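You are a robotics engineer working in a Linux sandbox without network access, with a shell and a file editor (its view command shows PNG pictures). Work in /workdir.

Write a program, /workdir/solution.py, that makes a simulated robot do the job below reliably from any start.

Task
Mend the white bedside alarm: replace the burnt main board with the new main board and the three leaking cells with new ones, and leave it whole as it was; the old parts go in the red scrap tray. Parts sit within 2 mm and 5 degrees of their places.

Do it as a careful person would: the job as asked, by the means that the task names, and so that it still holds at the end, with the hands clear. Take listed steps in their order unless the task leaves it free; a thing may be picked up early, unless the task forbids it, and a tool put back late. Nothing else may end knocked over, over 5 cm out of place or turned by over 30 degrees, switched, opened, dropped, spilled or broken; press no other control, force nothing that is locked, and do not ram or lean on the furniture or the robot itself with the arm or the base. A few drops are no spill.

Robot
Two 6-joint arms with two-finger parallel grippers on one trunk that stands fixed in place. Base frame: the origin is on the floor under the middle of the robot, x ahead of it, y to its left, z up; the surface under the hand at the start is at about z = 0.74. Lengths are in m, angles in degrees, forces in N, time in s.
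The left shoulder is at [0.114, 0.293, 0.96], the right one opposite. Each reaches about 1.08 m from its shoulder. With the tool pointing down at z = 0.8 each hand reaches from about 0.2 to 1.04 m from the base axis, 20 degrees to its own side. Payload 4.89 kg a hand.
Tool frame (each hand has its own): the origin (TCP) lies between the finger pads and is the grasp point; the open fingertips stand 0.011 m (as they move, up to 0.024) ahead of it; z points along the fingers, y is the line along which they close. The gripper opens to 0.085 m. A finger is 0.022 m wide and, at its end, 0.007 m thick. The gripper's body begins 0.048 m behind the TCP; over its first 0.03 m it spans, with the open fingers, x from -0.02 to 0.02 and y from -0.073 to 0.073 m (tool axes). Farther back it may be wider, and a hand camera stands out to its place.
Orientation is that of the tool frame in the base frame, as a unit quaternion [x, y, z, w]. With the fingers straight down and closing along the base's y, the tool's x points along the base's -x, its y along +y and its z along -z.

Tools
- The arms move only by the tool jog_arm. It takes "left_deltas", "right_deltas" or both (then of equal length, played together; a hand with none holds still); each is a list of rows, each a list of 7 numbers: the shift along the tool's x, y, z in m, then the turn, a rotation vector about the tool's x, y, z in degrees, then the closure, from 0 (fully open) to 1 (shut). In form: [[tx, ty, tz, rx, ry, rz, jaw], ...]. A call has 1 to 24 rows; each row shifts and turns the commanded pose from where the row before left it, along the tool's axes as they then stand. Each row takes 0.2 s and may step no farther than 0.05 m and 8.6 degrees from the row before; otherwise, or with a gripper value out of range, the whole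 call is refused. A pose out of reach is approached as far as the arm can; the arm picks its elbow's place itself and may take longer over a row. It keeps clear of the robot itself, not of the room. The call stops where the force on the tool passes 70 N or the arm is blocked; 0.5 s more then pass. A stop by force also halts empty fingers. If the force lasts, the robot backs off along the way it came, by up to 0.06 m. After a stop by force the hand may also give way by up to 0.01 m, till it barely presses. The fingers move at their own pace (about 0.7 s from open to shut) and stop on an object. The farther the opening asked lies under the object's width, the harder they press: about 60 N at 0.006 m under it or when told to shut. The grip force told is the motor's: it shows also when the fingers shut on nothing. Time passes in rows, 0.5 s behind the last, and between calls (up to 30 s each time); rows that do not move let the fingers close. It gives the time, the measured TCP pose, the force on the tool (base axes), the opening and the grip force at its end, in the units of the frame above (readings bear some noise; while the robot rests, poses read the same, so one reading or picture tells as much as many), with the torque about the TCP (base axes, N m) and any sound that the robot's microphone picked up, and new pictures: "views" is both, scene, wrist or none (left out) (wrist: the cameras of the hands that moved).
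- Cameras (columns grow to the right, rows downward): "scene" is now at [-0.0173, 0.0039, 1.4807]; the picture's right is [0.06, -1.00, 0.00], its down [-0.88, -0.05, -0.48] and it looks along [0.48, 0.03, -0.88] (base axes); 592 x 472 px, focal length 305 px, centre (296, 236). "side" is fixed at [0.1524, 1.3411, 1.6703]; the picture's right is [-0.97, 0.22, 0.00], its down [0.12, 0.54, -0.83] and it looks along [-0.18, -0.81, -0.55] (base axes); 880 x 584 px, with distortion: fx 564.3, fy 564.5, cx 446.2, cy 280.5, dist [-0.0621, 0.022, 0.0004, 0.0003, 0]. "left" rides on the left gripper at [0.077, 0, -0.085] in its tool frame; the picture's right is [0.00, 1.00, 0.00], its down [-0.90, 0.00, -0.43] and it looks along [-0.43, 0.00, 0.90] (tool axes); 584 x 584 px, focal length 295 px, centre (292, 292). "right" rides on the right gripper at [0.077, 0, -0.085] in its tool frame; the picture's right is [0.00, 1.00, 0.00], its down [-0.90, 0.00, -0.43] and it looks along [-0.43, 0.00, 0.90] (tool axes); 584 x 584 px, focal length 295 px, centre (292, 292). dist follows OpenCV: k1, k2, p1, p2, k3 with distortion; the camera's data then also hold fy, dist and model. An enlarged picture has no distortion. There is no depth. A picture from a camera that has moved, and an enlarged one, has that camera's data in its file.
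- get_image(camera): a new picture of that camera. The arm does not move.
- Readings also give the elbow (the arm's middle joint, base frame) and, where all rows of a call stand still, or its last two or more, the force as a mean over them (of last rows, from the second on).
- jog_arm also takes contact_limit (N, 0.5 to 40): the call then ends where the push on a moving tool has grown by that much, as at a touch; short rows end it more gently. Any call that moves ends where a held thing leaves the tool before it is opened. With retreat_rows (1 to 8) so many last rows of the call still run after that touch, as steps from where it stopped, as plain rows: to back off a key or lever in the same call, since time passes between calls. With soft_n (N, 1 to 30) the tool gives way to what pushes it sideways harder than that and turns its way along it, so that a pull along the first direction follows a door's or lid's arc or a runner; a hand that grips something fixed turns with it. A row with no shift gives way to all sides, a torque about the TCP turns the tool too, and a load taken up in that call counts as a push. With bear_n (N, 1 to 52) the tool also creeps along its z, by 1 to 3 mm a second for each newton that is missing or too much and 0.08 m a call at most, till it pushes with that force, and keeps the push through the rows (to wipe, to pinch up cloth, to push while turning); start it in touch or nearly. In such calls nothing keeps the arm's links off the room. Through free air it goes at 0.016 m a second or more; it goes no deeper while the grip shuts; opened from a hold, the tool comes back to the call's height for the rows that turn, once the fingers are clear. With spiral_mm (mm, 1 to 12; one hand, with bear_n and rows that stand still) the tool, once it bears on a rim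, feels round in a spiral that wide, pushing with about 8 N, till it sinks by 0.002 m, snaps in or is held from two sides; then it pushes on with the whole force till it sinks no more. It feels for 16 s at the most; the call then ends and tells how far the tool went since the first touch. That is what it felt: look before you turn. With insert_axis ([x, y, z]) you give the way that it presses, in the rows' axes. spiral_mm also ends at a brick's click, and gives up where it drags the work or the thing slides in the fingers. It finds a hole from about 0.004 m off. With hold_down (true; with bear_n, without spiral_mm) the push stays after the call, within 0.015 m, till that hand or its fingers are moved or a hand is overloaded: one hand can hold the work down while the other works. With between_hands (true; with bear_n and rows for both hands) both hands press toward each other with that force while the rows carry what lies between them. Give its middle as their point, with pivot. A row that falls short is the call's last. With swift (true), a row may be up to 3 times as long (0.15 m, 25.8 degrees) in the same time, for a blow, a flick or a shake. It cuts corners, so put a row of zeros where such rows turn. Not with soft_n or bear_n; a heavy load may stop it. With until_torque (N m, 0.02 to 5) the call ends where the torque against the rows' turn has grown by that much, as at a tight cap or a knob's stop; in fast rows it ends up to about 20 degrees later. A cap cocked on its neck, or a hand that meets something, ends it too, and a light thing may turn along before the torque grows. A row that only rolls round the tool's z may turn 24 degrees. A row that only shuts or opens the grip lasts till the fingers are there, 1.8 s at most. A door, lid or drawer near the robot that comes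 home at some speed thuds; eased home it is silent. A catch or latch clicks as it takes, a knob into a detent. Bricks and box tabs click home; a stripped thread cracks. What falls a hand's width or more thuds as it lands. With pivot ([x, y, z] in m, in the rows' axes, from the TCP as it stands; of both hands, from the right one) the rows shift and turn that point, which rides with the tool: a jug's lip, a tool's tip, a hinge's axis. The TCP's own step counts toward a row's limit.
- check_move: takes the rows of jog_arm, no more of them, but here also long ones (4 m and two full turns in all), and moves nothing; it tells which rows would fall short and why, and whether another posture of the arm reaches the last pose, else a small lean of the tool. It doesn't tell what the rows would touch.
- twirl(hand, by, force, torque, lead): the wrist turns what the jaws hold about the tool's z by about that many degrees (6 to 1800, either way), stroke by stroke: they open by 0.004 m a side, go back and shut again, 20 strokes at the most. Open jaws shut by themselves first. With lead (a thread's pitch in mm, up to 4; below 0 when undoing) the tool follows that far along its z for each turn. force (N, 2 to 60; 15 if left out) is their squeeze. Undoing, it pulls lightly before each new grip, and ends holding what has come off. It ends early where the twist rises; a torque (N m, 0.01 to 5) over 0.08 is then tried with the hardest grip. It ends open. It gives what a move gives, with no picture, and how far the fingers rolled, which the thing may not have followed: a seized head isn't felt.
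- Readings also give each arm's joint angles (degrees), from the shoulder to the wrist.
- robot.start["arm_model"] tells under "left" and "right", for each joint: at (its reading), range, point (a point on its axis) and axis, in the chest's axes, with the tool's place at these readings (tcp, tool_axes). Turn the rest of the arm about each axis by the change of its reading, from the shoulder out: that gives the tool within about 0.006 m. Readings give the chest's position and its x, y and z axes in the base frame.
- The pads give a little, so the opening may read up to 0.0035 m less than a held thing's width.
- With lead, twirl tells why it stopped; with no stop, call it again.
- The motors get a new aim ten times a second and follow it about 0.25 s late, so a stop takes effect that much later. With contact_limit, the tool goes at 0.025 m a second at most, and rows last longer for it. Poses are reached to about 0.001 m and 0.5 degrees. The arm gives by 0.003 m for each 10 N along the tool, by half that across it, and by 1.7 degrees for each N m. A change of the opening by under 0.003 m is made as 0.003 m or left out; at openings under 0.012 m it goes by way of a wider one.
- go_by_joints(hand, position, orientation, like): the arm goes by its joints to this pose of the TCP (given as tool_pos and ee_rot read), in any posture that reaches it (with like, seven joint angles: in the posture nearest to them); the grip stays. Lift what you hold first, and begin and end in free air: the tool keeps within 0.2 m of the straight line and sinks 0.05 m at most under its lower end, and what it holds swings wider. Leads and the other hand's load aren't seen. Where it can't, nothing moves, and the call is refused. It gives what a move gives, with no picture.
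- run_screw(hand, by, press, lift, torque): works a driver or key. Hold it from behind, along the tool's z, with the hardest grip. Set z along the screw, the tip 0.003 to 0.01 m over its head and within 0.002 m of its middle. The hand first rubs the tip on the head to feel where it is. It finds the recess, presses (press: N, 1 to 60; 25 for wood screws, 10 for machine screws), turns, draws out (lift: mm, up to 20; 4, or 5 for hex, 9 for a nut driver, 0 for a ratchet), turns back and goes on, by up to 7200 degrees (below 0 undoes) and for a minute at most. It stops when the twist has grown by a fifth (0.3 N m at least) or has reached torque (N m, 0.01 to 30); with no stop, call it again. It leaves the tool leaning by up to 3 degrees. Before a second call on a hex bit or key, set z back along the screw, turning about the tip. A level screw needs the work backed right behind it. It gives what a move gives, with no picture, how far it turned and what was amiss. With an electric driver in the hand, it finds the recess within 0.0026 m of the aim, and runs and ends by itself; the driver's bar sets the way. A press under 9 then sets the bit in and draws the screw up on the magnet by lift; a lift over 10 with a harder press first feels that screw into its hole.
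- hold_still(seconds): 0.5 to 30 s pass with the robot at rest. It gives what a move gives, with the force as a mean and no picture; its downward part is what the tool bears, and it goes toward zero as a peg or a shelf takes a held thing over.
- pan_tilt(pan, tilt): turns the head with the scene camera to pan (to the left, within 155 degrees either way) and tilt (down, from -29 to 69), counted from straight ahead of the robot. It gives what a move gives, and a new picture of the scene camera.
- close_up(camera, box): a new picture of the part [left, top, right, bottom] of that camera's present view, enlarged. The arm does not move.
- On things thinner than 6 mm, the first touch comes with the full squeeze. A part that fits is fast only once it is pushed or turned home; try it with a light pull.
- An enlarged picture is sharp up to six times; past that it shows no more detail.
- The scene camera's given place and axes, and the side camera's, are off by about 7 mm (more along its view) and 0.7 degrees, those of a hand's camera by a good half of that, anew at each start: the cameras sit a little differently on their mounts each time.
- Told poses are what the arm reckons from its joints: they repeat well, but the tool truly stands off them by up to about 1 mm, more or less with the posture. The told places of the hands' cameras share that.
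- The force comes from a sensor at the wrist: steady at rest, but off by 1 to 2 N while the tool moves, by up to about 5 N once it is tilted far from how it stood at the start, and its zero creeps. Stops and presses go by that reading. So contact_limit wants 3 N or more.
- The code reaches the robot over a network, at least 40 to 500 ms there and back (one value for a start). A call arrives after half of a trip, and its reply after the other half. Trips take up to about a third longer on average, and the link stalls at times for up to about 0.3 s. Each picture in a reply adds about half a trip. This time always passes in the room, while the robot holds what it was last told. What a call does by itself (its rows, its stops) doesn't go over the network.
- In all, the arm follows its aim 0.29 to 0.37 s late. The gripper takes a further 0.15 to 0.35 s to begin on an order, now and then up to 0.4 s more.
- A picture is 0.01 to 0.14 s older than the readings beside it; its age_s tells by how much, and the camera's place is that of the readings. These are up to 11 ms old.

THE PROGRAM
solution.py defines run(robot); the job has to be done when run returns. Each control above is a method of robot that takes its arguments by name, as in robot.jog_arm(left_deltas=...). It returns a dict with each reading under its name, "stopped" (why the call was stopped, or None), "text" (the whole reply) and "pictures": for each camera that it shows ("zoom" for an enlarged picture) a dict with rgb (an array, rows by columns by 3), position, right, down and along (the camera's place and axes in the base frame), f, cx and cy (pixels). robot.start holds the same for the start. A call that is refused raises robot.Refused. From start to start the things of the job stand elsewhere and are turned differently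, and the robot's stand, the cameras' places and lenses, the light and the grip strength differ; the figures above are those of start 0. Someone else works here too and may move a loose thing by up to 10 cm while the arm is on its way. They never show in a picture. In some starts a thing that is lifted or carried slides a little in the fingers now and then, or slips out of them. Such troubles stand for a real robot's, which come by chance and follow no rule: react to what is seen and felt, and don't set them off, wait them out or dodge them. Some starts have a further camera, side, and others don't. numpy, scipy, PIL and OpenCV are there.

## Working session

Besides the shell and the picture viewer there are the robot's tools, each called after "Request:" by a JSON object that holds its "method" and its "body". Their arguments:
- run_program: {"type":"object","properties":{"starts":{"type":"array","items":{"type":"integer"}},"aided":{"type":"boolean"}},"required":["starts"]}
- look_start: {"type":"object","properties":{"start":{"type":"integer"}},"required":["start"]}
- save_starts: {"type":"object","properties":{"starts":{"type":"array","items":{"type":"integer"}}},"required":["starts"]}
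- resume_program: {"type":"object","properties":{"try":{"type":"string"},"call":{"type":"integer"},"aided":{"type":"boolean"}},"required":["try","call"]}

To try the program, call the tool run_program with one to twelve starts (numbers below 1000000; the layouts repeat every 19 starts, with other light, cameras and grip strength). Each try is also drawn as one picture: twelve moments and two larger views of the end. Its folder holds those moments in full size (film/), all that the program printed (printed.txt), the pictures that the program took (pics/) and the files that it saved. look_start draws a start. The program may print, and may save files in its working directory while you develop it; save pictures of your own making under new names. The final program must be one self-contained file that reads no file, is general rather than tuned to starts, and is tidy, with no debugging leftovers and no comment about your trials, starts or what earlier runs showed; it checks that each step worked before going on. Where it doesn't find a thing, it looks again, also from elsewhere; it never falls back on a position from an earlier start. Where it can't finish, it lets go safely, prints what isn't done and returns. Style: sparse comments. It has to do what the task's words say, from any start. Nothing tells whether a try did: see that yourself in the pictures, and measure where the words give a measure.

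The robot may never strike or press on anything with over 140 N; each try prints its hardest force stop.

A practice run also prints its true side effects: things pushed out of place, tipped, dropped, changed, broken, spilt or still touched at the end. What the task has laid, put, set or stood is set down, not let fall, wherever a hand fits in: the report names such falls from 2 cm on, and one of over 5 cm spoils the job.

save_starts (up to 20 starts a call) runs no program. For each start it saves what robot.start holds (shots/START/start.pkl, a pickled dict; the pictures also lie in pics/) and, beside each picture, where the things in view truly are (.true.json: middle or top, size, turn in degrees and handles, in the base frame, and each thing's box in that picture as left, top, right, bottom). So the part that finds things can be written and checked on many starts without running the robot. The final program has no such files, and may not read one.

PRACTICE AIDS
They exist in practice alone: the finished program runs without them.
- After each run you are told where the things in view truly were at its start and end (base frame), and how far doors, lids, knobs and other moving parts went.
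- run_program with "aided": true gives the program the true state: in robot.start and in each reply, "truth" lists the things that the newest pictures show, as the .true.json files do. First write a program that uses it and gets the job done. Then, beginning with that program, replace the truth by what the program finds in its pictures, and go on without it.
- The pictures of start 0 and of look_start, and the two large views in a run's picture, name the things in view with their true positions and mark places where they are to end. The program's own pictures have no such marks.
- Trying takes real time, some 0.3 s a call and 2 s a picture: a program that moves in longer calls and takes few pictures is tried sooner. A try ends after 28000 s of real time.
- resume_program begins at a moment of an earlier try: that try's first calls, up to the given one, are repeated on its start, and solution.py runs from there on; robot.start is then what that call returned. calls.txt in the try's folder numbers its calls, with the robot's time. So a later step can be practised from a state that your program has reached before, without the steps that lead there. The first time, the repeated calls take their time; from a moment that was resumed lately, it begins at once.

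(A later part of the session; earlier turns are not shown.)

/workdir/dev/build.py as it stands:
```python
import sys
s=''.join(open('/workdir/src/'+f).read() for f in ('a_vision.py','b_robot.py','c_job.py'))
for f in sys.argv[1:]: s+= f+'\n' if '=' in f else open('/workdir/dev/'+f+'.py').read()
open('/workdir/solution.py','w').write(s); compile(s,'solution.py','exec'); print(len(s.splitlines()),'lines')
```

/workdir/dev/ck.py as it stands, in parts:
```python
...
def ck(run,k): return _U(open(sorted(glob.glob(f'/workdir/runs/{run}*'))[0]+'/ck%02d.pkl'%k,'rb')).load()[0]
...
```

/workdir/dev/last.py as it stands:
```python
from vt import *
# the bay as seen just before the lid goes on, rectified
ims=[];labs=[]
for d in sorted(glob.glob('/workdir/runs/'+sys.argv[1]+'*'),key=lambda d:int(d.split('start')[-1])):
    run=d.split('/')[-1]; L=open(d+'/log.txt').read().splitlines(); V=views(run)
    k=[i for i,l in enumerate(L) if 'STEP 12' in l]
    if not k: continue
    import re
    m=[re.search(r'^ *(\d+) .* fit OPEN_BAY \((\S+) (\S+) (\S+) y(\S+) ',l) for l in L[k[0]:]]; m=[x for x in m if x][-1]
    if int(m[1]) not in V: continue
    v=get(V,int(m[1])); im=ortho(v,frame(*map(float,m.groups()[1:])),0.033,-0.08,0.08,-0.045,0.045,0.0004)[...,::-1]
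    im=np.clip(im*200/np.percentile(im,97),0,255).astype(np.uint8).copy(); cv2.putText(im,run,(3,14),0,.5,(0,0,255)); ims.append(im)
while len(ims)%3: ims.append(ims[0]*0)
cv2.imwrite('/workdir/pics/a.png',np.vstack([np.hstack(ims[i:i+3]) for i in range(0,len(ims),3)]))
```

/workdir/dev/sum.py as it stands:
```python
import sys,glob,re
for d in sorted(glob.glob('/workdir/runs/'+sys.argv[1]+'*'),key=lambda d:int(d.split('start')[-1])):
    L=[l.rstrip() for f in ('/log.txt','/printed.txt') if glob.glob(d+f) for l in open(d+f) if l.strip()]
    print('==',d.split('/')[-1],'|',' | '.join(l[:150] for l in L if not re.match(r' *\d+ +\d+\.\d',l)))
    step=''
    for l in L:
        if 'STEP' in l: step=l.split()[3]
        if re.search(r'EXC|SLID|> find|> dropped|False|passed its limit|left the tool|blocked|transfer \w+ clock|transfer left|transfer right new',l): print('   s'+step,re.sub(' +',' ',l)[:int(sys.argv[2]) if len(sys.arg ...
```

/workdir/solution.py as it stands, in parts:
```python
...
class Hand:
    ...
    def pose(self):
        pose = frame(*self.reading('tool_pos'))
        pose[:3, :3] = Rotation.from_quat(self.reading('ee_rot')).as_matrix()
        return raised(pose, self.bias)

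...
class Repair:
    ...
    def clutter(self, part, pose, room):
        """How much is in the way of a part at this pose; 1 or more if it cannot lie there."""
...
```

```bash
cd /workdir; d=$(ls -d runs/*_start35 | tail -1); grep -v "search\|spot\|fit \|settle" $d/log.txt | cut -c1-170 | head -70
```

```text
 229  547.1  > put_in back shell 50
 229  547.1   > pick_up right back shell
 234  554.1    = measure_loose (0.5518 0.1555 0.7509 y-80.7 p-0.0)
 235  559.4    = lower gap 0.0 side [0.5 0.6] right (0.5523 0.1561 0.7732 y-80.3 p0.2) F[0.3, 0.0, 0.0] w0.0853
 236  561.2    = squeeze True right (0.5522 0.1560 0.7735 y-80.3 p0.2) F[0.4, -1.8, 2.9] w0.0698
 237  563.3   = held_squarely True [-0.4 -0.1 0.1 y-0.3]
 241  569.4    held sunk -0.8 0.80 at (0.4280 0.2032 0.7868 y-79.8 p0.1) ~ clock back shell [0.428, 0.203, 0.801] -80.0 0
 241  569.4   = has_slid no
 245  577.7     !  stopped in row 5 (right hand): TOUCH
 245  577.7    = lower gap 1.3 side [0.2 0.4] right (0.4279 0.2029 0.7844 y-79.7 p0.4) F[0.4, 0.4, 0.5] w0.0698
 246  579.3    = shift -3.0 z0.7842 F[0.0, -0.1, 6.0]
 247  581.0    = shift -3.0 z0.7839 F[-1.6, -1.8, 13.1]
 248  582.7    = shift -3.0 z0.7837 F[-2.2, -1.1, 18.9]
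 249  584.3    = shift -3.0 z0.7821 F[0.1, -1.1, 18.8]
 250  586.0    = shift -3.0 z0.7791 F[-1.2, -2.1, 20.7]
 251  587.6    = shift 5.0 z0.7792 F[-1.5, 0.0, 11.0]
 252  589.3    = shift 2.8 z0.7793 F[-0.4, 1.0, 4.8]
 253  591.0    = shift 1.3 z0.7797 F[2.4, 1.2, 3.6]
 254  592.6    = shift 1.1 z0.7805 F[0.7, 0.0, 2.9]
 254  592.6   = press_home False off [ 0.3 -0.  -2.6]
 254  592.6   > press_on_top back shell
 260  606.3     !  stopped in row 15 (right hand): TOUCH
 260  606.3    = lower gap 4.9 side [-0.2  0.5] right (0.4275 0.2029 0.8019 y-80.2 p0.2) F[0.5, 0.6, 1.0] w0.0000
 261  607.9    = shift -3.0 z0.8017 F[-0.3, -0.1, 5.8]
 262  609.6    = shift -3.0 z0.8016 F[-1.2, -1.5, 12.4]
 263  611.3    = shift -3.0 z0.8014 F[-2.3, -1.2, 18.6]
 264  613.0    = shift -3.0 z0.8013 F[-1.2, -1.4, 22.4]
 265  614.7    = shift -3.0 z0.8011 F[-2.2, -3.4, 29.1]
 266  616.3     ! ['heard: snap'] 
 266  616.3    = shift -3.0 z0.8000 F[-3.0, -5.8, 33.1]
 267  618.0    = shift 7.8 z0.8003 F[0.2, -1.5, 18.7]
 268  619.6    = shift 4.5 z0.8005 F[1.9, 0.6, 8.0]
 269  621.2    = shift 2.0 z0.8007 F[2.3, 1.5, 5.8]
 270  622.9    = shift 1.5 z0.8008 F[0.6, 1.0, 2.2]
 272  626.4  > put_in lid 45
 272  626.4   > pick_up right lid
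 277  633.6    = measure_loose (0.5334 0.3306 0.7507 y-82.4 p-0.0)
 278  638.8    = lower gap 0.0 side [ 0.  -0.1] right (0.5334 0.3305 0.7753 y-82.5 p-0.1) F[0.0, 0.1, -0.1] w0.0706
 279  640.7    = squeeze True right (0.5332 0.3302 0.7752 y-82.5 p-0.2) F[-0.1, 0.2, 0.6] w0.0551
 280  642.8   = held_squarely True [0.4 0.0 -0.2 y0.1]
 284  648.4    held sunk -0.1 0.95 at (0.4313 0.1899 0.7946 y-79.8 p0.1) ~ battery bay lid [0.431, 0.19, 0.802] -80.0 0
 284  648.4   = has_slid no
 287  654.9     !  stopped in row 6 (right hand): TOUCH
 287  654.9    = lower gap 1.5 side [ 0.3 -0.1] right (0.4314 0.1885 0.8025 y-79.9 p-0.2) F[0.4, 0.0, 0.6] w0.0551
 288  656.6    = shift -3.0 z0.8024 F[0.0, -0.6, 6.0]
 289  658.3    = shift -3.0 z0.8024 F[-1.4, -2.2, 12.3]
 290  660.0     ! ['heard: snap'] 
 290  660.0    = shift -3.0 z0.8011 F[-2.7, -2.2, 16.3]
 291  661.6    = shift 3.7 z0.8012 F[-0.9, -1.5, 8.1]
 292  663.3    = shift 1.9 z0.8012 F[-0.2, 1.7, 3.2]
 292  663.3   = press_home True off [0.5 0.2 0.2]
```

```bash
cd /workdir; python3 dev/build.py hook
```

```text
1674 lines
```

Request:
{"method": "run_program", "body": {"starts": [38,39,40,41,42,43,44,45,46,47], "aided": true}}

```text
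start 38: the program ran to its end; ended at 767 s after 350 calls; force stops 0; side effects: none; picture: runs/042_start38/film.png
truly, at the start (base frame, m): clock front case middle [0.393, 0.173, 0.759], turned -79.0 degrees; new main board middle [0.34, 0.033, 0.764], turned -90.0 degrees; clock back shell middle [0.391, 0.173, 0.775], turned -79.0 degrees; new cell middle [0.391, 0.005, 0.756], turned -144.0 degrees; new cell middle [0.265, -0.076, 0.756], turned 31.0 degrees; new cell middle [0.348, -0.213, 0.745], turned 40.0 degrees; battery bay lid middle [0.394, 0.159, 0.785], turned -79.0 degrees; red scrap tray top [0.49, -0.032, 0.755], turned -90.0 degrees; scrap tray middle [0.49, -0.032, 0.764], turned -90.0 degrees; leaflet middle [0.765, 0.066, 0.873], turned -82.0 degrees; teal t-shirt middle [0.594, 0.687, 0.776], its own corners (two of the hem, then the upper outer ends) [[0.539, 0.642, 0.741], [0.576, 0.758, 0.741], [0.517, 0.687, 0.744], [0.618, 0.607, 0.741]], the middle of its top edge [0.553, 0.607, 0.762], 14% lying open; project board middle [0.415, 0.173, 0.75], turned -90.0 degrees
truly, at the end (base frame, m): clock front case middle [0.395, 0.175, 0.759], turned -77.0 degrees; new main board middle [0.389, 0.196, 0.767], turned -76.0 degrees; clock back shell middle [0.394, 0.175, 0.775], turned -76.0 degrees; new cell middle [0.391, 0.185, 0.784], turned -77.0 degrees; new cell middle [0.397, 0.161, 0.784], turned -76.0 degrees; new cell middle [0.403, 0.138, 0.784], turned -77.0 degrees; battery bay lid middle [0.397, 0.161, 0.785], turned -76.0 degrees; burnt main board middle [0.494, -0.078, 0.76], turned 0.0 degrees; leaking cell middle [0.49, -0.032, 0.76], turned 90.0 degrees; leaking cell middle [0.491, -0.004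, 0.76], turned 90.0 degrees; leaking cell middle [0.49, 0.042, 0.76], turned -90.0 degrees; red scrap tray top [0.49, -0.032, 0.755], turned -90.0 degrees; banana plug middle [0.416, -0.452, 0.746], turned 0.0 degrees; banana plug middle [0.454, -0.452, 0.746], turned 0.0 degrees; banana plug middle [0.374, -0.452, 0.746], turned 0.0 degrees; banana plug middle [0.336, -0.452, 0.746], turned 0.0 degrees
mended
calls 350 t 767.2

start 39: the program ran to its end; ended at 670 s after 332 calls; force stops 0; side effects: none; picture: runs/042_start39/film.png
truly, at the start (base frame, m): clock front case middle [0.413, 0.158, 0.759], turned -134.0 degrees; new main board middle [0.34, -0.017, 0.764], turned -90.0 degrees; clock back shell middle [0.411, 0.159, 0.775], turned -134.0 degrees; new cell middle [0.283, 0.007, 0.756], turned 2.0 degrees; new cell middle [0.232, -0.16, 0.745], turned -164.0 degrees; new cell middle [0.432, -0.248, 0.745], turned 157.0 degrees; battery bay lid middle [0.402, 0.149, 0.785], turned -134.0 degrees; red scrap tray top [0.49, -0.082, 0.755], turned -90.0 degrees; scrap tray middle [0.49, -0.082, 0.764], turned -90.0 degrees; teal t-shirt middle [0.594, 0.637, 0.776], its own corners (two of the hem, then the upper outer ends) [[0.539, 0.592, 0.741], [0.576, 0.708, 0.741], [0.517, 0.637, 0.744], [0.618, 0.557, 0.741]], the middle of its top edge [0.553, 0.557, 0.762], 14% lying open; leaflet middle [0.783, 0.143, 0.873], turned -95.0 degrees; project board middle [0.415, 0.123, 0.75], turned -90.0 degrees; banana plug middle [0.454, 0.748, 0.746], turned 180.0 degrees
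truly, at the end (base frame, m): clock front case middle [0.422, 0.158, 0.759], turned -134.0 degrees; new main board middle [0.436, 0.175, 0.767], turned -134.0 degrees; clock back shell middle [0.421, 0.159, 0.775], turned -134.0 degrees; new cell middle [0.411, 0.149, 0.784], turned -134.0 degrees; new cell middle [0.394, 0.132, 0.785], turned 47.0 degrees; new cell middle [0.428, 0.167, 0.784], turned -134.0 degrees; battery bay lid middle [0.411, 0.149, 0.785], turned -134.0 degrees; burnt main board middle [0.489, -0.129, 0.76], turned 179.0 degrees; leaking cell middle [0.491, -0.077, 0.76], turned -90.0 degrees; leaking cell middle [0.491, -0.05, 0.76], turned -91.0 degrees; leaking cell middle [0.492, -0.025, 0.76], turned -90.0 degrees; red scrap tray top [0.49, -0.082, 0.755], turned -90.0 degrees; teal t-shirt middle [0.594, 0.637, 0.776], its own corners (two of the hem, then the upper outer ends) [[0.539, 0.592, 0.741], [0.576, 0.708, 0.741], [0.517, 0.637, 0.744], [0.618, 0.557, 0.741]], the middle of its top edge [0.553, 0.557, 0.762], 14% lying open; banana plug middle [0.416, 0.748, 0.746], turned 180.0 degrees; banana plug middle [0.416, -0.502, 0.746], turned 0.0 degrees; banana plug middle [0.454, 0.748, 0.746], turned 180.0 degrees
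mended
calls 332 t 669.8

start 40: the program ran to its end; ended at 671 s after 366 calls; force stops 0; side effects: none; picture: runs/042_start40/film.png
truly, at the start (base frame, m): clock front case middle [0.382, 0.146, 0.759], turned -57.0 degrees; new main board middle [0.34, -0.067, 0.764], turned -90.0 degrees; clock back shell middle [0.38, 0.145, 0.775], turned -57.0 degrees; new cell middle [0.463, 0.031, 0.756], turned -76.0 degrees; new cell middle [0.425, -0.019, 0.756], turned -77.0 degrees; new cell middle [0.309, -0.308, 0.745], turned -134.0 degrees; battery bay lid middle [0.388, 0.133, 0.785], turned -57.0 degrees; red scrap tray top [0.49, -0.132, 0.755], turned -90.0 degrees; scrap tray middle [0.49, -0.132, 0.764], turned -90.0 degrees; leaflet middle [0.798, -0.024, 0.873], turned -89.0 degrees; teal t-shirt middle [0.594, 0.587, 0.776], its own corners (two of the hem, then the upper outer ends) [[0.539, 0.542, 0.741], [0.576, 0.658, 0.741], [0.517, 0.587, 0.744], [0.618, 0.507, 0.741]], the middle of its top edge [0.553, 0.507, 0.762], 14% lying open; project board middle [0.415, 0.073, 0.75], turned -90.0 degrees; banana plug middle [0.454, 0.698, 0.746], turned 180.0 degrees; banana plug middle [0.416, 0.698, 0.746], turned 180.0 degrees; banana plug middle [0.374, 0.698, 0.746], turned 180.0 degrees; banana plug middle [0.336, 0.698, 0.746], turned -180.0 degrees
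truly, at the end (base frame, m): clock front case middle [0.385, 0.149, 0.759], turned -55.0 degrees; new main board middle [0.371, 0.166, 0.767], turned -55.0 degrees; clock back shell middle [0.384, 0.148, 0.775], turned -55.0 degrees; new cell middle [0.392, 0.136, 0.784], turned -54.0 degrees; new cell middle [0.406, 0.117, 0.785], turned -55.0 degrees; new cell middle [0.378, 0.156, 0.784], turned -55.0 degrees; battery bay lid middle [0.392, 0.136, 0.785], turned -55.0 degrees; burnt main board middle [0.491, -0.179, 0.76], turned -1.0 degrees; leaking cell middle [0.491, -0.13, 0.76], turned 90.0 degrees; leaking cell middle [0.491, -0.103, 0.76], turned 90.0 degrees; leaking cell middle [0.489, -0.076, 0.76], turned 91.0 degrees; red scrap tray top [0.49, -0.132, 0.755], turned -90.0 degrees; teal t-shirt middle [0.594, 0.587, 0.776], its own corners (two of the hem, then the upper outer ends) [[0.539, 0.542, 0.741], [0.576, 0.658, 0.741], [0.517, 0.587, 0.744], [0.618, 0.507, 0.741]], the middle of its top edge [0.553, 0.507, 0.762], 14% lying open; banana plug middle [0.416, 0.698, 0.746], turned 180.0 degrees; banana plug middle [0.454, 0.698, 0.746], turned 180.0 degrees; banana plug middle [0.374, 0.698, 0.746], turned 180.0 degrees
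mended
calls 366 t 671.0

start 41: the program ran to its end; ended at 687 s after 393 calls; force stops 0; side effects: none; picture: runs/042_start41/film.png
truly, at the start (base frame, m): clock front case middle [0.451, 0.073, 0.759], turned -128.0 degrees; new main board middle [0.426, -0.076, 0.764], turned -96.0 degrees; clock back shell middle [0.45, 0.075, 0.775], turned -128.0 degrees; new cell middle [0.41, -0.17, 0.756], turned 8.0 degrees; new cell middle [0.351, -0.183, 0.756], turned 17.0 degrees; new cell middle [0.431, -0.235, 0.756], turned -114.0 degrees; battery bay lid middle [0.441, 0.064, 0.785], turned -128.0 degrees; red scrap tray top [0.568, -0.157, 0.755], turned -96.0 degrees; scrap tray middle [0.568, -0.157, 0.764], turned -96.0 degrees; project board middle [0.515, 0.055, 0.75], turned -96.0 degrees; leaflet middle [0.852, 0.146, 0.873], turned -88.0 degrees; folded grey t-shirt middle [0.714, -0.491, 0.769], turned -89.0 degrees; folded grey t-shirt middle [0.731, -0.486, 0.749], turned -91.0 degrees
truly, at the end (base frame, m): clock front case middle [0.439, 0.044, 0.759], turned -128.0 degrees; new main board middle [0.451, 0.063, 0.767], turned -128.0 degrees; clock back shell middle [0.437, 0.045, 0.775], turned -129.0 degrees; new cell middle [0.428, 0.034, 0.784], turned -129.0 degrees; new cell middle [0.413, 0.016, 0.784], turned -129.0 degrees; new cell middle [0.443, 0.053, 0.784], turned -128.0 degrees; battery bay lid middle [0.428, 0.034, 0.785], turned -129.0 degrees; burnt main board middle [0.538, -0.233, 0.76], turned 173.0 degrees; leaking cell middle [0.55, -0.134, 0.76], turned 84.0 degrees; leaking cell middle [0.551, -0.122, 0.76], turned -96.0 degrees; leaking cell middle [0.554, -0.112, 0.76], turned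 83.0 degrees; red scrap tray top [0.543, -0.187, 0.755], turned -97.0 degrees; banana plug middle [0.424, 0.698, 0.746], turned 180.0 degrees; banana plug middle [0.386, 0.698, 0.746], turned -180.0 degrees; banana plug middle [0.466, 0.698, 0.746], turned 180.0 degrees; banana plug middle [0.344, 0.698, 0.746], turned 180.0 degrees
mended
calls 393 t 687.4

start 42: the program ran to its end; ended at 772 s after 360 calls; force stops 0; side effects: none; picture: runs/042_start42/film.png
truly, at the start (base frame, m): clock front case middle [0.345, 0.077, 0.759], turned -79.0 degrees; new main board middle [0.349, -0.05, 0.764], turned -94.0 degrees; clock back shell middle [0.344, 0.076, 0.775], turned -79.0 degrees; new cell middle [0.397, -0.066, 0.756], turned 131.0 degrees; new cell middle [0.475, -0.128, 0.756], turned 59.0 degrees; new cell middle [0.269, -0.182, 0.756], turned 153.0 degrees; battery bay lid middle [0.346, 0.063, 0.785], turned -79.0 degrees; red scrap tray top [0.513, 0.047, 0.755], turned -24.0 degrees; leaflet middle [0.772, 0.231, 0.873], turned -99.0 degrees; scrap tray middle [0.513, 0.047, 0.764], turned -24.0 degrees; project board middle [0.433, 0.084, 0.75], turned -94.0 degrees; folded grey t-shirt middle [0.664, -0.441, 0.769], turned -89.0 degrees; folded grey t-shirt middle [0.681, -0.436, 0.749], turned -91.0 degrees
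truly, at the end (base frame, m): clock front case middle [0.345, 0.075, 0.759], turned -101.0 degrees; new main board middle [0.347, 0.097, 0.767], turned -100.0 degrees; clock back shell middle [0.343, 0.075, 0.775], turned -101.0 degrees; new cell middle [0.345, 0.085, 0.785], turned -101.0 degrees; new cell middle [0.341, 0.062, 0.785], turned -101.0 degrees; battery bay lid middle [0.341, 0.062, 0.785], turned -101.0 degrees; burnt main board middle [0.468, 0.066, 0.76], turned -114.0 degrees; leaking cell middle [0.515, 0.046, 0.76], turned -23.0 degrees; leaking cell middle [0.54, 0.035, 0.76], turned -24.0 degrees; leaking cell middle [0.564, 0.024, 0.76], turned -24.0 degrees; red scrap tray top [0.512, 0.048, 0.755], turned -24.0 degrees; teal t-shirt middle [0.594, 0.637, 0.776], its own corners (two of the hem, then the upper outer ends) [[0.539, 0.592, 0.741], [0.576, 0.708, 0.741], [0.517, 0.637, 0.744], [0.618, 0.557, 0.741]], the middle of its top edge [0.553, 0.557, 0.762], 14% lying open; banana plug middle [0.416, 0.748, 0.746], turned 180.0 degrees; banana plug middle [0.416, -0.502, 0.746], turned 0.0 degrees; banana plug middle [0.454, 0.748, 0.746], turned 180.0 degrees; banana plug middle [0.374, 0.748, 0.746], turned 180.0 degrees
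mended
calls 360 t 772.0

start 43: the program ran to its end; ended at 733 s after 392 calls; force stops 0; side effects: none; picture: runs/042_start43/film.png
truly, at the start (base frame, m): clock front case middle [0.395, 0.15, 0.759], turned -96.0 degrees; new main board middle [0.345, -0.067, 0.764], turned -89.0 degrees; clock back shell middle [0.393, 0.15, 0.775], turned -96.0 degrees; new cell middle [0.288, -0.159, 0.756], turned 100.0 degrees; new cell middle [0.419, 0.017, 0.756], turned 129.0 degrees; new cell middle [0.37, -0.26, 0.745], turned -89.0 degrees; battery bay lid middle [0.391, 0.136, 0.785], turned -96.0 degrees; red scrap tray top [0.496, -0.13, 0.755], turned -89.0 degrees; scrap tray middle [0.496, -0.13, 0.764], turned -89.0 degrees; leaflet middle [0.754, 0.058, 0.873], turned -85.0 degrees; teal t-shirt middle [0.594, 0.587, 0.776], its own corners (two of the hem, then the upper outer ends) [[0.539, 0.542, 0.741], [0.576, 0.658, 0.741], [0.517, 0.587, 0.744], [0.618, 0.507, 0.741]], the middle of its top edge [0.553, 0.507, 0.762], 14% lying open; project board middle [0.417, 0.074, 0.75], turned -89.0 degrees; banana plug middle [0.454, 0.698, 0.746], turned 180.0 degrees; banana plug middle [0.416, 0.698, 0.746], turned 180.0 degrees
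truly, at the end (base frame, m): clock front case middle [0.4, 0.153, 0.759], turned -95.0 degrees; new main board middle [0.401, 0.175, 0.767], turned -95.0 degrees; clock back shell middle [0.399, 0.153, 0.775], turned -95.0 degrees; new cell middle [0.4, 0.163, 0.784], turned -95.0 degrees; new cell middle [0.395, 0.116, 0.784], turned -95.0 degrees; new cell middle [0.397, 0.139, 0.784], turned 85.0 degrees; battery bay lid middle [0.397, 0.139, 0.785], turned -95.0 degrees; burnt main board middle [0.498, -0.175, 0.76], turned 179.0 degrees; leaking cell middle [0.497, -0.126, 0.76], turned -88.0 degrees; leaking cell middle [0.495, -0.096, 0.76], turned -88.0 degrees; leaking cell middle [0.495, -0.073, 0.76], turned -88.0 degrees; red scrap tray top [0.496, -0.13, 0.755], turned -89.0 degrees; banana plug middle [0.416, 0.698, 0.746], turned 180.0 degrees; teal t-shirt middle [0.594, 0.587, 0.776], its own corners (two of the hem, then the upper outer ends) [[0.539, 0.542, 0.741], [0.576, 0.658, 0.741], [0.517, 0.587, 0.744], [0.618, 0.507, 0.741]], the middle of its top edge [0.553, 0.507, 0.762], 14% lying open; banana plug middle [0.454, 0.698, 0.746], turned 180.0 degrees; banana plug middle [0.374, 0.698, 0.746], turned 180.0 degrees
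mended
calls 392 t 732.6

start 44: the program ran to its end; ended at 658 s after 375 calls; force stops 0; side effects: none; picture: runs/042_start44/film.png
truly, at the start (base frame, m): clock front case middle [0.518, 0.081, 0.759], turned -106.0 degrees; new main board middle [0.355, -0.087, 0.764], turned -91.0 degrees; clock back shell middle [0.517, 0.081, 0.775], turned -106.0 degrees; new cell middle [0.417, 0.065, 0.756], turned -44.0 degrees; new cell middle [0.408, -0.021, 0.756], turned 100.0 degrees; new cell middle [0.28, -0.256, 0.756], turned -40.0 degrees; battery bay lid middle [0.513, 0.068, 0.785], turned -106.0 degrees; red scrap tray top [0.504, -0.155, 0.755], turned -91.0 degrees; teal t-shirt middle [0.594, 0.587, 0.776], its own corners (two of the hem, then the upper outer ends) [[0.539, 0.542, 0.741], [0.576, 0.658, 0.741], [0.517, 0.587, 0.744], [0.618, 0.507, 0.741]], the middle of its top edge [0.553, 0.507, 0.762], 14% lying open; scrap tray middle [0.504, -0.155, 0.764], turned -91.0 degrees; leaflet middle [0.786, 0.125, 0.873], turned -70.0 degrees; folded grey t-shirt middle [0.664, -0.491, 0.769], turned -89.0 degrees; folded grey t-shirt middle [0.681, -0.486, 0.749], turned -91.0 degrees
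truly, at the end (base frame, m): clock front case middle [0.526, 0.086, 0.759], turned -105.0 degrees; new main board middle [0.53, 0.108, 0.767], turned -105.0 degrees; clock back shell middle [0.525, 0.086, 0.775], turned -105.0 degrees; new cell middle [0.527, 0.096, 0.785], turned -105.0 degrees; new cell middle [0.521, 0.073, 0.784], turned -105.0 degrees; new cell middle [0.515, 0.05, 0.784], turned -105.0 degrees; battery bay lid middle [0.521, 0.073, 0.785], turned -105.0 degrees; burnt main board middle [0.504, -0.202, 0.76], turned 178.0 degrees; leaking cell middle [0.505, -0.15, 0.76], turned -91.0 degrees; leaking cell middle [0.505, -0.122, 0.76], turned -91.0 degrees; leaking cell middle [0.507, -0.097, 0.76], turned -91.0 degrees; red scrap tray top [0.504, -0.155, 0.755], turned -91.0 degrees; teal t-shirt middle [0.594, 0.587, 0.776], its own corners (two of the hem, then the upper outer ends) [[0.539, 0.542, 0.741], [0.576, 0.658, 0.741], [0.517, 0.587, 0.744], [0.618, 0.507, 0.741]], the middle of its top edge [0.553, 0.507, 0.762], 14% lying open; banana plug middle [0.416, 0.698, 0.746], turned 180.0 degrees; banana plug middle [0.454, 0.698, 0.746], turned 180.0 degrees; scrap tray middle [0.504, -0.155, 0.764], turned -91.0 degrees
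mended
calls 375 t 657.6

start 45: the program ran to its end; ended at 748 s after 386 calls; force stops 0; side effects: none; picture: runs/042_start45/film.png
truly, at the start (base frame, m): clock front case middle [0.463, 0.172, 0.759], turned -72.0 degrees; new main board middle [0.34, -0.017, 0.764], turned -90.0 degrees; clock back shell middle [0.462, 0.171, 0.775], turned -72.0 degrees; new cell middle [0.245, -0.086, 0.745], turned 1.0 degrees; new cell middle [0.25, -0.037, 0.754], turned 102.0 degrees; new cell middle [0.268, -0.254, 0.745], turned -174.0 degrees; battery bay lid middle [0.466, 0.158, 0.785], turned -72.0 degrees; red scrap tray top [0.496, -0.037, 0.755], turned -86.0 degrees; scrap tray middle [0.496, -0.037, 0.764], turned -86.0 degrees; teal t-shirt middle [0.594, 0.637, 0.776], its own corners (two of the hem, then the upper outer ends) [[0.539, 0.592, 0.741], [0.576, 0.708, 0.741], [0.517, 0.637, 0.744], [0.618, 0.557, 0.741]], the middle of its top edge [0.553, 0.557, 0.762], 14% lying open; project board middle [0.415, 0.123, 0.75], turned -90.0 degrees; leaflet middle [0.791, 0.172, 0.873], turned -100.0 degrees; banana plug middle [0.454, 0.748, 0.746], turned 180.0 degrees; banana plug middle [0.416, 0.748, 0.746], turned 180.0 degrees
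truly, at the end (base frame, m): clock front case middle [0.471, 0.176, 0.759], turned -71.0 degrees; new main board middle [0.463, 0.197, 0.767], turned -71.0 degrees; clock back shell middle [0.47, 0.176, 0.775], turned -71.0 degrees; new cell middle [0.467, 0.185, 0.785], turned -71.0 degrees; new cell middle [0.482, 0.14, 0.785], turned -71.0 degrees; new cell middle [0.474, 0.162, 0.785], turned -71.0 degrees; battery bay lid middle [0.474, 0.162, 0.785], turned -72.0 degrees; burnt main board middle [0.501, -0.085, 0.76], turned 4.0 degrees; leaking cell middle [0.496, -0.036, 0.76], turned 95.0 degrees; leaking cell middle [0.494, -0.003, 0.76], turned 94.0 degrees; leaking cell middle [0.492, 0.019, 0.76], turned 93.0 degrees; red scrap tray top [0.496, -0.038, 0.755], turned -86.0 degrees; teal t-shirt middle [0.594, 0.637, 0.776], its own corners (two of the hem, then the upper outer ends) [[0.539, 0.592, 0.741], [0.576, 0.708, 0.741], [0.517, 0.637, 0.744], [0.618, 0.557, 0.741]], the middle of its top edge [0.553, 0.557, 0.762], 14% lying open; banana plug middle [0.416, 0.748, 0.746], turned 180.0 degrees; banana plug middle [0.416, -0.502, 0.746], turned 0.0 degrees; banana plug middle [0.454, 0.748, 0.746], turned 180.0 degrees
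mended
calls 386 t 748.0

start 46: the program ran to its end; ended at 697 s after 370 calls; force stops 0; side effects: none; picture: runs/042_start46/film.png
truly, at the start (base frame, m): clock front case middle [0.414, 0.115, 0.759], turned -67.0 degrees; new main board middle [0.39, -0.067, 0.764], turned -90.0 degrees; clock back shell middle [0.412, 0.114, 0.775], turned -67.0 degrees; new cell middle [0.525, 0.053, 0.756], turned -104.0 degrees; new cell middle [0.529, -0.018, 0.756], turned -97.0 degrees; new cell middle [0.365, -0.291, 0.745], turned -80.0 degrees; battery bay lid middle [0.418, 0.101, 0.785], turned -67.0 degrees; red scrap tray top [0.54, -0.132, 0.755], turned -90.0 degrees; scrap tray middle [0.54, -0.132, 0.764], turned -90.0 degrees; project board middle [0.465, 0.073, 0.75], turned -90.0 degrees; leaflet middle [0.796, -0.017, 0.873], turned -106.0 degrees; teal t-shirt middle [0.644, 0.587, 0.776], its own corners (two of the hem, then the upper outer ends) [[0.589, 0.542, 0.741], [0.626, 0.658, 0.741], [0.567, 0.587, 0.744], [0.668, 0.507, 0.741]], the middle of its top edge [0.603, 0.507, 0.762], 14% lying open
truly, at the end (base frame, m): clock front case middle [0.425, 0.118, 0.759], turned -67.0 degrees; new main board middle [0.415, 0.138, 0.767], turned -67.0 degrees; clock back shell middle [0.423, 0.118, 0.775], turned -67.0 degrees; new cell middle [0.438, 0.083, 0.785], turned -67.0 degrees; new cell middle [0.429, 0.105, 0.784], turned -67.0 degrees; new cell middle [0.419, 0.127, 0.784], turned -67.0 degrees; battery bay lid middle [0.429, 0.105, 0.785], turned -67.0 degrees; burnt main board middle [0.542, -0.177, 0.76], turned -1.0 degrees; leaking cell middle [0.539, -0.128, 0.76], turned 91.0 degrees;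 leaking cell middle [0.54, -0.103, 0.76], turned 91.0 degrees; leaking cell middle [0.541, -0.077, 0.76], turned 90.0 degrees; red scrap tray top [0.54, -0.132, 0.755], turned -90.0 degrees; banana plug middle [0.424, 0.698, 0.746], turned 180.0 degrees; banana plug middle [0.386, 0.698, 0.746], turned -180.0 degrees; banana plug middle [0.466, 0.698, 0.746], turned 180.0 degrees; banana plug middle [0.344, 0.698, 0.746], turned 180.0 degrees
mended
calls 370 t 696.8

start 47: the program ran to its end; ended at 670 s after 373 calls; force stops 0; side effects: none; picture: runs/042_start47/film.png
truly, at the start (base frame, m): clock front case middle [0.376, 0.032, 0.759], turned -111.0 degrees; new main board middle [0.341, -0.132, 0.764], turned -91.0 degrees; clock back shell middle [0.374, 0.033, 0.775], turned -111.0 degrees; new cell middle [0.266, -0.219, 0.756], turned 25.0 degrees; new cell middle [0.249, -0.114, 0.753], turned 97.0 degrees; new cell middle [0.309, -0.294, 0.756], turned 20.0 degrees; battery bay lid middle [0.369, 0.02, 0.785], turned -111.0 degrees; red scrap tray top [0.49, -0.199, 0.755], turned -91.0 degrees; scrap tray middle [0.49, -0.199, 0.764], turned -91.0 degrees; folded grey t-shirt middle [0.664, -0.541, 0.769], turned -89.0 degrees; leaflet middle [0.807, 0.135, 0.873], turned -71.0 degrees; folded grey t-shirt middle [0.681, -0.536, 0.749], turned -91.0 degrees; project board middle [0.419, 0.007, 0.75], turned -91.0 degrees
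truly, at the end (base frame, m): clock front case middle [0.382, 0.032, 0.759], turned -110.0 degrees; new main board middle [0.388, 0.054, 0.767], turned -110.0 degrees; clock back shell middle [0.38, 0.033, 0.775], turned -110.0 degrees; new cell middle [0.376, 0.02, 0.785], turned -110.0 degrees; new cell middle [0.384, 0.043, 0.784], turned -110.0 degrees; new cell middle [0.367, -0.003, 0.784], turned -111.0 degrees; battery bay lid middle [0.376, 0.02, 0.785], turned -110.0 degrees; burnt main board middle [0.49, -0.245, 0.76], turned -180.0 degrees; leaking cell middle [0.49, -0.199, 0.76], turned -92.0 degrees; leaking cell middle [0.493, -0.165, 0.76], turned -92.0 degrees; leaking cell middle [0.492, -0.143, 0.76], turned -91.0 degrees; red scrap tray top [0.49, -0.199, 0.755], turned -91.0 degrees; banana plug middle [0.416, 0.648, 0.746], turned 180.0 degrees; banana plug middle [0.454, 0.648, 0.746], turned 180.0 degrees; banana plug middle [0.374, 0.648, 0.746], turned 180.0 degrees; banana plug middle [0.336, 0.648, 0.746], turned -180.0 degrees
mended
calls 373 t 669.5
```

```bash
cd /workdir; python3 dev/sum.py 042 130
```

```text
== 042_start38 | mended | calls 350 t 767.2
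   s1  40 94.8 > transfer right clock
   s13  333 729.7 > transfer right clock
== 042_start39 | mended | calls 332 t 669.8
   s9  248 520.6 = press_home False off [-0.9 0.1 9.1]
== 042_start40 | mended | calls 366 t 671.0
   s1  40 79.8 > transfer right clock
   s11  294 556.0 = held_squarely False [-4.1 0.1 -2.2 y-0.0]
   s11  294 556.0 > transfer right new cell 3
   s13  349 639.5 > transfer right clock
== 042_start41 | mended | calls 393 t 687.4
   s10  278 500.8 = held_squarely False [0.4 -7.1 1.4 y-88.3]
   s10  278 500.8 > transfer right new cell 2
   s10  279 503.8 ! stopped in row 3 (right hand): the held thing left the tool
   s10  299 541.5 = spot right clock False
   s10  299 541.5 > find right clock 0
   s11  313 557.2 = spot right new cell 3 False
   s11  313 557.2 > find right new cell 3 0
   s11  330 584.1 = held_squarely False [0.0 -7.4 2.6 y-90.1]
   s11  330 584.1 > transfer right new cell 3
   s14  389 681.2 = spot right scrap tray False
   s14  389 681.2 > find right scrap tray 0
== 042_start42 | mended | calls 360 t 772.0
   s1  40 92.2 > transfer right clock
== 042_start43 | mended | calls 392 t 732.6
   s9  243 462.4 = held_squarely False [-0.3 0.1 0.4 y-8.0]
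   s9  243 462.4 > transfer right new cell 1
   s10  301 577.9 = held_squarely False [-0.0 7.8 2.4 y-89.6]
   s10  301 577.9 > transfer right new cell 2
   s12  358 679.1 = has_slid SLID
== 042_start44 | mended | calls 375 t 657.6
   s7  210 409.2 = press_home False off [0.1 0.7 1.1]
   s9  267 491.2 = held_squarely False [-16.5 -0.1 0.0 y0.0]
   s9  267 491.2 > transfer right new cell 1
   s12  354 627.5 = press_home False off [0.3 0.4 8.6]
== 042_start45 | mended | calls 386 t 748.0
   s9  244 495.6 = held_squarely False [9.6 -1.5 -0.7 y1.7]
   s9  244 495.6 > transfer right new cell 1
   s10  278 556.1 = held_squarely False [4.2 -0.1 -2.2 y0.4]
   s10  278 556.1 > transfer right new cell 2
   s11  331 653.0 = held_squarely False [0.2 7.4 2.0 y-90.3]
   s11  331 653.0 > transfer right new cell 3
== 042_start46 | mended | calls 370 t 696.8
   s1  40 80.6 > transfer right clock
   s12  321 616.6 = has_slid SLID
   s13  353 665.0 > transfer right clock
== 042_start47 | mended | calls 373 t 669.5
   s9  242 461.0 = held_squarely False [-0.1 -8.1 1.7 y-89.9]
   s9  242 461.0 > transfer right new cell 1
   s11  318 581.7 = held_squarely False [8.8 1.1 -1.2 y-1.2]
   s11  318 581.7 > transfer right new cell 3
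```

```bash
cd /workdir; cd dev; python3 last.py 042; cd ..; grep -v "search\|settle\|shift" runs/042_start41/log.txt | awk '$1>=272 && $1<=302' | cut -c1-170; sed -n '/STEP 13/,/STEP 14/p' runs/042_start42/log.txt | cut -c1-170; sed -n '/STEP 1 /,/hold_clock/p' runs/042_start42/log.txt | grep -v "search\|settle" | cut -c1-170
```

```text
 274  495.2    = lower gap 0.0 side [ 0.6 -0.5] right (0.4180 -0.1700 0.7750 y7.0 p0.1) F[1.3, 1.1, 1.4] w0.0528
 276  497.8    = squeeze True right (0.4168 -0.1669 0.7750 y5.8 p-0.3) F[-2.4, 10.0, 4.8] w0.0455
 278  500.8   = held_squarely False [0.4 -7.1 1.4 y-88.3]
 278  500.8   > transfer right new cell 2
 278  500.8    = free_place (0.3598 -0.2121 0.7559 y-121.0 p0.0)
 279  503.8    !  stopped in row 3 (right hand): the held thing left the tool
 283  510.7     !  stopped in row 11 (right hand): TOUCH
 283  510.7    = lower gap 22.3 side [-0.1  0.3] right (0.3655 -0.2158 0.7852 y-32.8 p-0.4) F[0.7, 0.0, 0.4] w0.0449
 284  512.4    = free_place (0.5078 0.0011 0.7559 y-128.2 p0.0)
 286  519.4     !  stopped in row 13 (right hand): TOUCH
 286  519.4    = lower gap 13.2 side [-0.3 -0.2] right (0.5129 -0.0038 0.7761 y-39.9 p-0.3) F[1.4, -0.2, 1.3] w0.0449
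 289  523.9   > pick_up right new cell 2
 292  528.9     = spot right new cell 2 True
 294  530.5     fit NEW_CELL (0.5115 -0.0031 0.7566 y-119.0 p-0.8) 1.00/1.00 ~ new cell [0.513, -0.003, 0.756] -29.0 23
 294  530.5    = measure_loose (0.5117 -0.0030 0.7560 y-118.7 p-0.0)
 295  534.8    = lower gap 0.0 side [ 0.4 -0.1] right (0.5121 -0.0031 0.7767 y-118.7 p-0.0) F[0.9, -0.6, 0.6] w0.0172
 296  536.1    = squeeze True right (0.5121 -0.0031 0.7768 y-118.7 p-0.0) F[0.9, -0.6, 0.9] w0.0106
 297  537.8   = held_squarely True [-0.0 0.1 -0.3 y-0.1]
 299  541.5    fit OPEN_BAY (0.4464 0.0590 0.7506 y-128.9 p-0.0) 0.52/0.40 ~ new main board [0.451, 0.064, 0.767] -128.0 0
 299  541.5   = spot right clock False
 299  541.5   > find right clock 0
 302  543.8    fit OPEN_BAY (0.4373 0.0473 0.7506 y-128.9 p-0.0) 0.96/0.68 ~ clock front case [0.439, 0.046, 0.759] -128.0 0
 302  543.8   = spot right clock True
 355  761.2  STEP 13 check the clock
 355  761.2  > finish
 357  762.8    search CLOSED_CLOCK r 0.015 (0.3429 0.0748 0.7506 y-100.8 p0.0) 0.89
 357  762.8    fit CLOSED_CLOCK (0.3430 0.0752 0.7506 y-100.7 p-0.0) 0.91/0.63 ~ clock front case [0.345, 0.075, 0.759] -101.0 0
 357  762.8   = spot right clock True
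 357  762.8  STEP 14 check the tray
  40   92.2  STEP 1 take off the lid
  40   92.2  > transfer right clock
  40   92.2   > pick_up right clock
  42   96.2      fit CLOSED_CLOCK (0.3429 0.0759 0.7506 y-78.6 p-0.0) 0.89/0.89 ~ clock front case [0.345, 0.077, 0.759] -79.0 0
  42   96.2     = spot right clock True
  44   99.1     fit CLOSED_CLOCK (0.3431 0.0761 0.7506 y-78.7 p-0.0) 0.87/0.87 ~ clock front case [0.345, 0.077, 0.759] -79.0 0
  44   99.1    = measure_loose (0.3431 0.0761 0.7506 y-78.7 p-0.0)
  45  104.0    = lower gap 0.0 side [ 1.1 -0.2] right (0.3528 0.0328 0.7711 y-78.6 p-0.2) F[0.4, -0.3, 1.1] w0.0851
  47  107.3    = squeeze True right (0.3520 0.0327 0.7714 y-78.6 p-0.2) F[-0.1, -0.9, 3.0] w0.0699
  50  112.5    !  stopped in row 4 (right hand): TOUCH
  50  112.5   = lower gap 12.0 side [-0.5 -0.4] right (0.3338 0.0316 0.7714 y-102.0 p-0.1) F[0.0, -0.2, -1.0] w0.0699
  53  118.3  = free_place (0.5321 0.2191 0.7506 y-102.4 p0.0)
  53  118.3  > pull_out lid
  53  118.3   > hold_clock
```

View /workdir/pics/a.png

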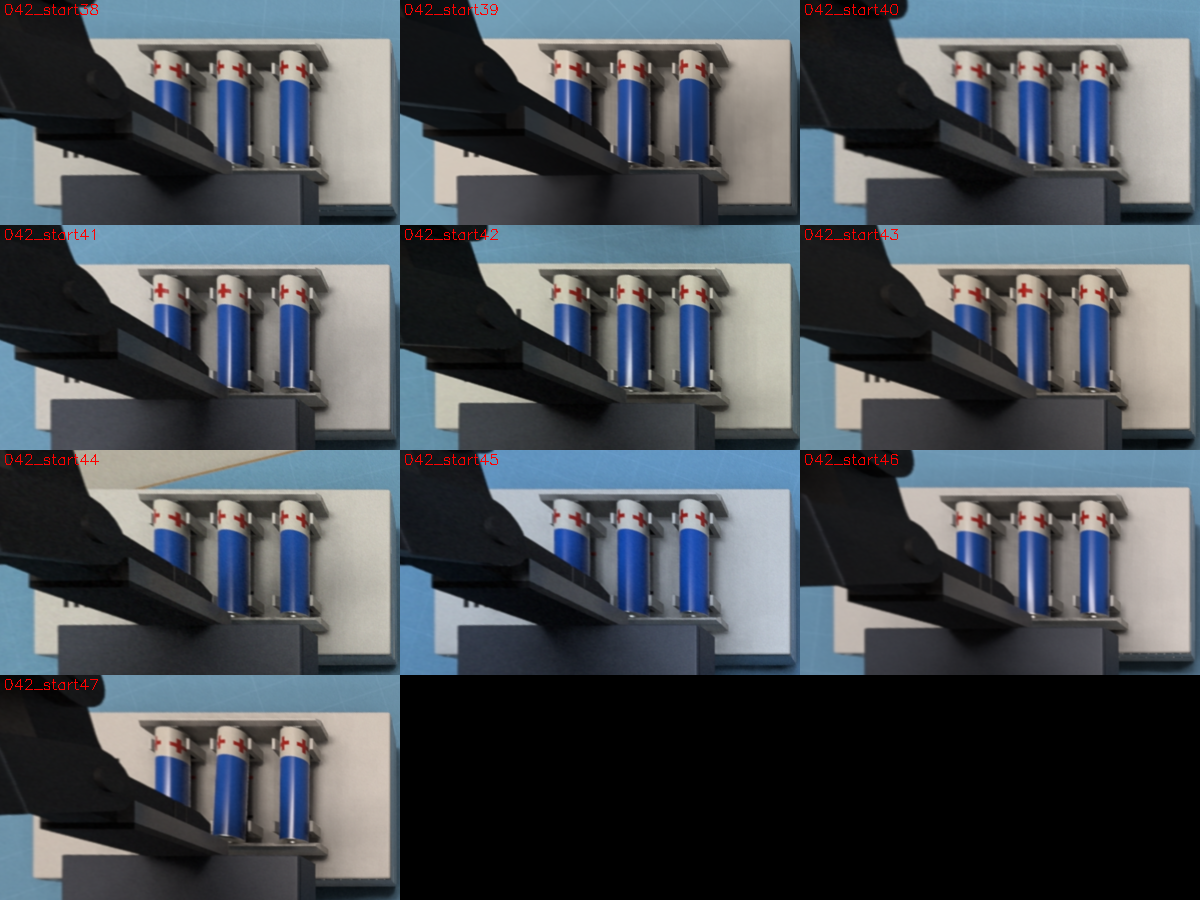

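```bash
cd /workdir; cat dev/ck.py | head -20; cat dev/pv.py; sed -n '/STEP 10/,/STEP 11/p' runs/042_start47/log.txt | grep -v "search\|spot" | cut -c1-175; cd dev; python3 - <<'EOF'
from ck import *
r=ck('042_start42',13)
import solution as S
import numpy as np
c=r.clock; home=c.pose@np.linalg.inv(r.clock_moved)
print(r.clutter(c,home,c.room), r.clutter(c,home,(0.075,0.035)))
EOF
```

```text
import sys,pickle,os,glob
os.chdir('/tmp')
src=''.join(open('/workdir/src/'+f).read() for f in ('a_vision.py','b_robot.py','c_job.py'))
exec(src)
class _U(pickle.Unpickler):
    def find_class(s,m,n): return globals()[n] if n in globals() and not m.startswith('numpy') else super().find_class(m,n)
    def persistent_load(s,k): return None if k=='robot' else globals()[k]
def ck(run,k): return _U(open(sorted(glob.glob(f'/workdir/runs/{run}*'))[0]+'/ck%02d.pkl'%k,'rb')).load()[0]
def P(T): return '(%.4f %.4f %.4f y%.1f)' % (*T[:3, 3], heading(T))
from vt import *
# python3 pv.py cols size run:n,n run:n
ims=[];labs=[]
for a in sys.argv[3:]:
    run,ns=a.split(':'); V=views(run)
    for n in map(int,ns.split(',')):
        m=min(V,key=lambda k:abs(k-n)); ims.append(get(V,m).raw[...,::-1].copy()); labs.append(f'{run[4:]}:{m}')
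mont(ims,int(sys.argv[1]),int(sys.argv[2]),labels=labs)
 268  511.2  STEP 10 fit new cell 2
 268  511.2  > put_in new cell 2 20
 268  511.2   > pick_up right new cell 2
 273  518.3     fit NEW_CELL (0.2653 -0.2192 0.7553 y-68.1 p4.9) 0.86/0.71 ~ new cell [0.266, -0.219, 0.756] 25.0 0
 273  518.3    = measure_loose (0.2653 -0.2192 0.7553 y-68.1 p4.9)
 275  523.9     !  stopped in row 16 (right hand): TOUCH
 275  523.9    = lower gap 0.0 side [ 0.3 -0.3] right (0.2656 -0.2195 0.7752 y-68.4 p-0.3) F[-0.2, -1.4, 0.7] w0.0168
 275  523.9    = settle off [ 0.3 -0.3 -0.6] 0.42
 276  525.3    = squeeze True right (0.2657 -0.2194 0.7754 y-68.4 p-0.5) F[-0.7, -0.7, 0.3] w0.0101
 277  527.0   = held_squarely True [-1.4 -0.2 0.4 y0.2]
 279  531.7    fit OPEN_BAY (0.3812 0.0357 0.7506 y-110.1 p-0.0) 0.95/0.88 ~ clock front case [0.383, 0.035, 0.759] -110.0 0
 280  531.7    held sunk 0.4 0.71 at (0.3760 0.0231 0.7992 y160.0 p-0.2) ~ new cell [0.376, 0.023, 0.8] -110.0 5
 280  531.7   = has_slid no
 282  535.1    = settle off [ 0.2 -0.5 -0.4] 0.25
 283  536.5     !  stopped in row 4 (right hand): TOUCH
 283  536.5    = lower gap 3.7 side [0.2 0. ] right (0.3776 0.0215 0.8073 y159.8 p-5.2) F[-0.6, -1.1, -1.0] w0.0101
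 284  537.8    = shift -3.0 z0.8062 F[-1.1, -1.8, 5.9]
 285  539.1    = shift -3.0 z0.8060 F[-2.4, -2.5, 10.7]
 286  540.4     ! ['heard: snap'] 
 286  540.4    = shift -3.0 z0.8045 F[-3.4, -3.5, 15.0]
 287  541.7    = shift 3.3 z0.8045 F[-2.1, -2.4, 8.2]
 288  543.0    = shift 1.8 z0.8046 F[-0.5, -1.8, 2.9]
 288  543.0   = press_home True off [1.1 0.2 1. ]
 291  547.1  STEP 11 fit new cell 3
1.009049773755656 0.0
```

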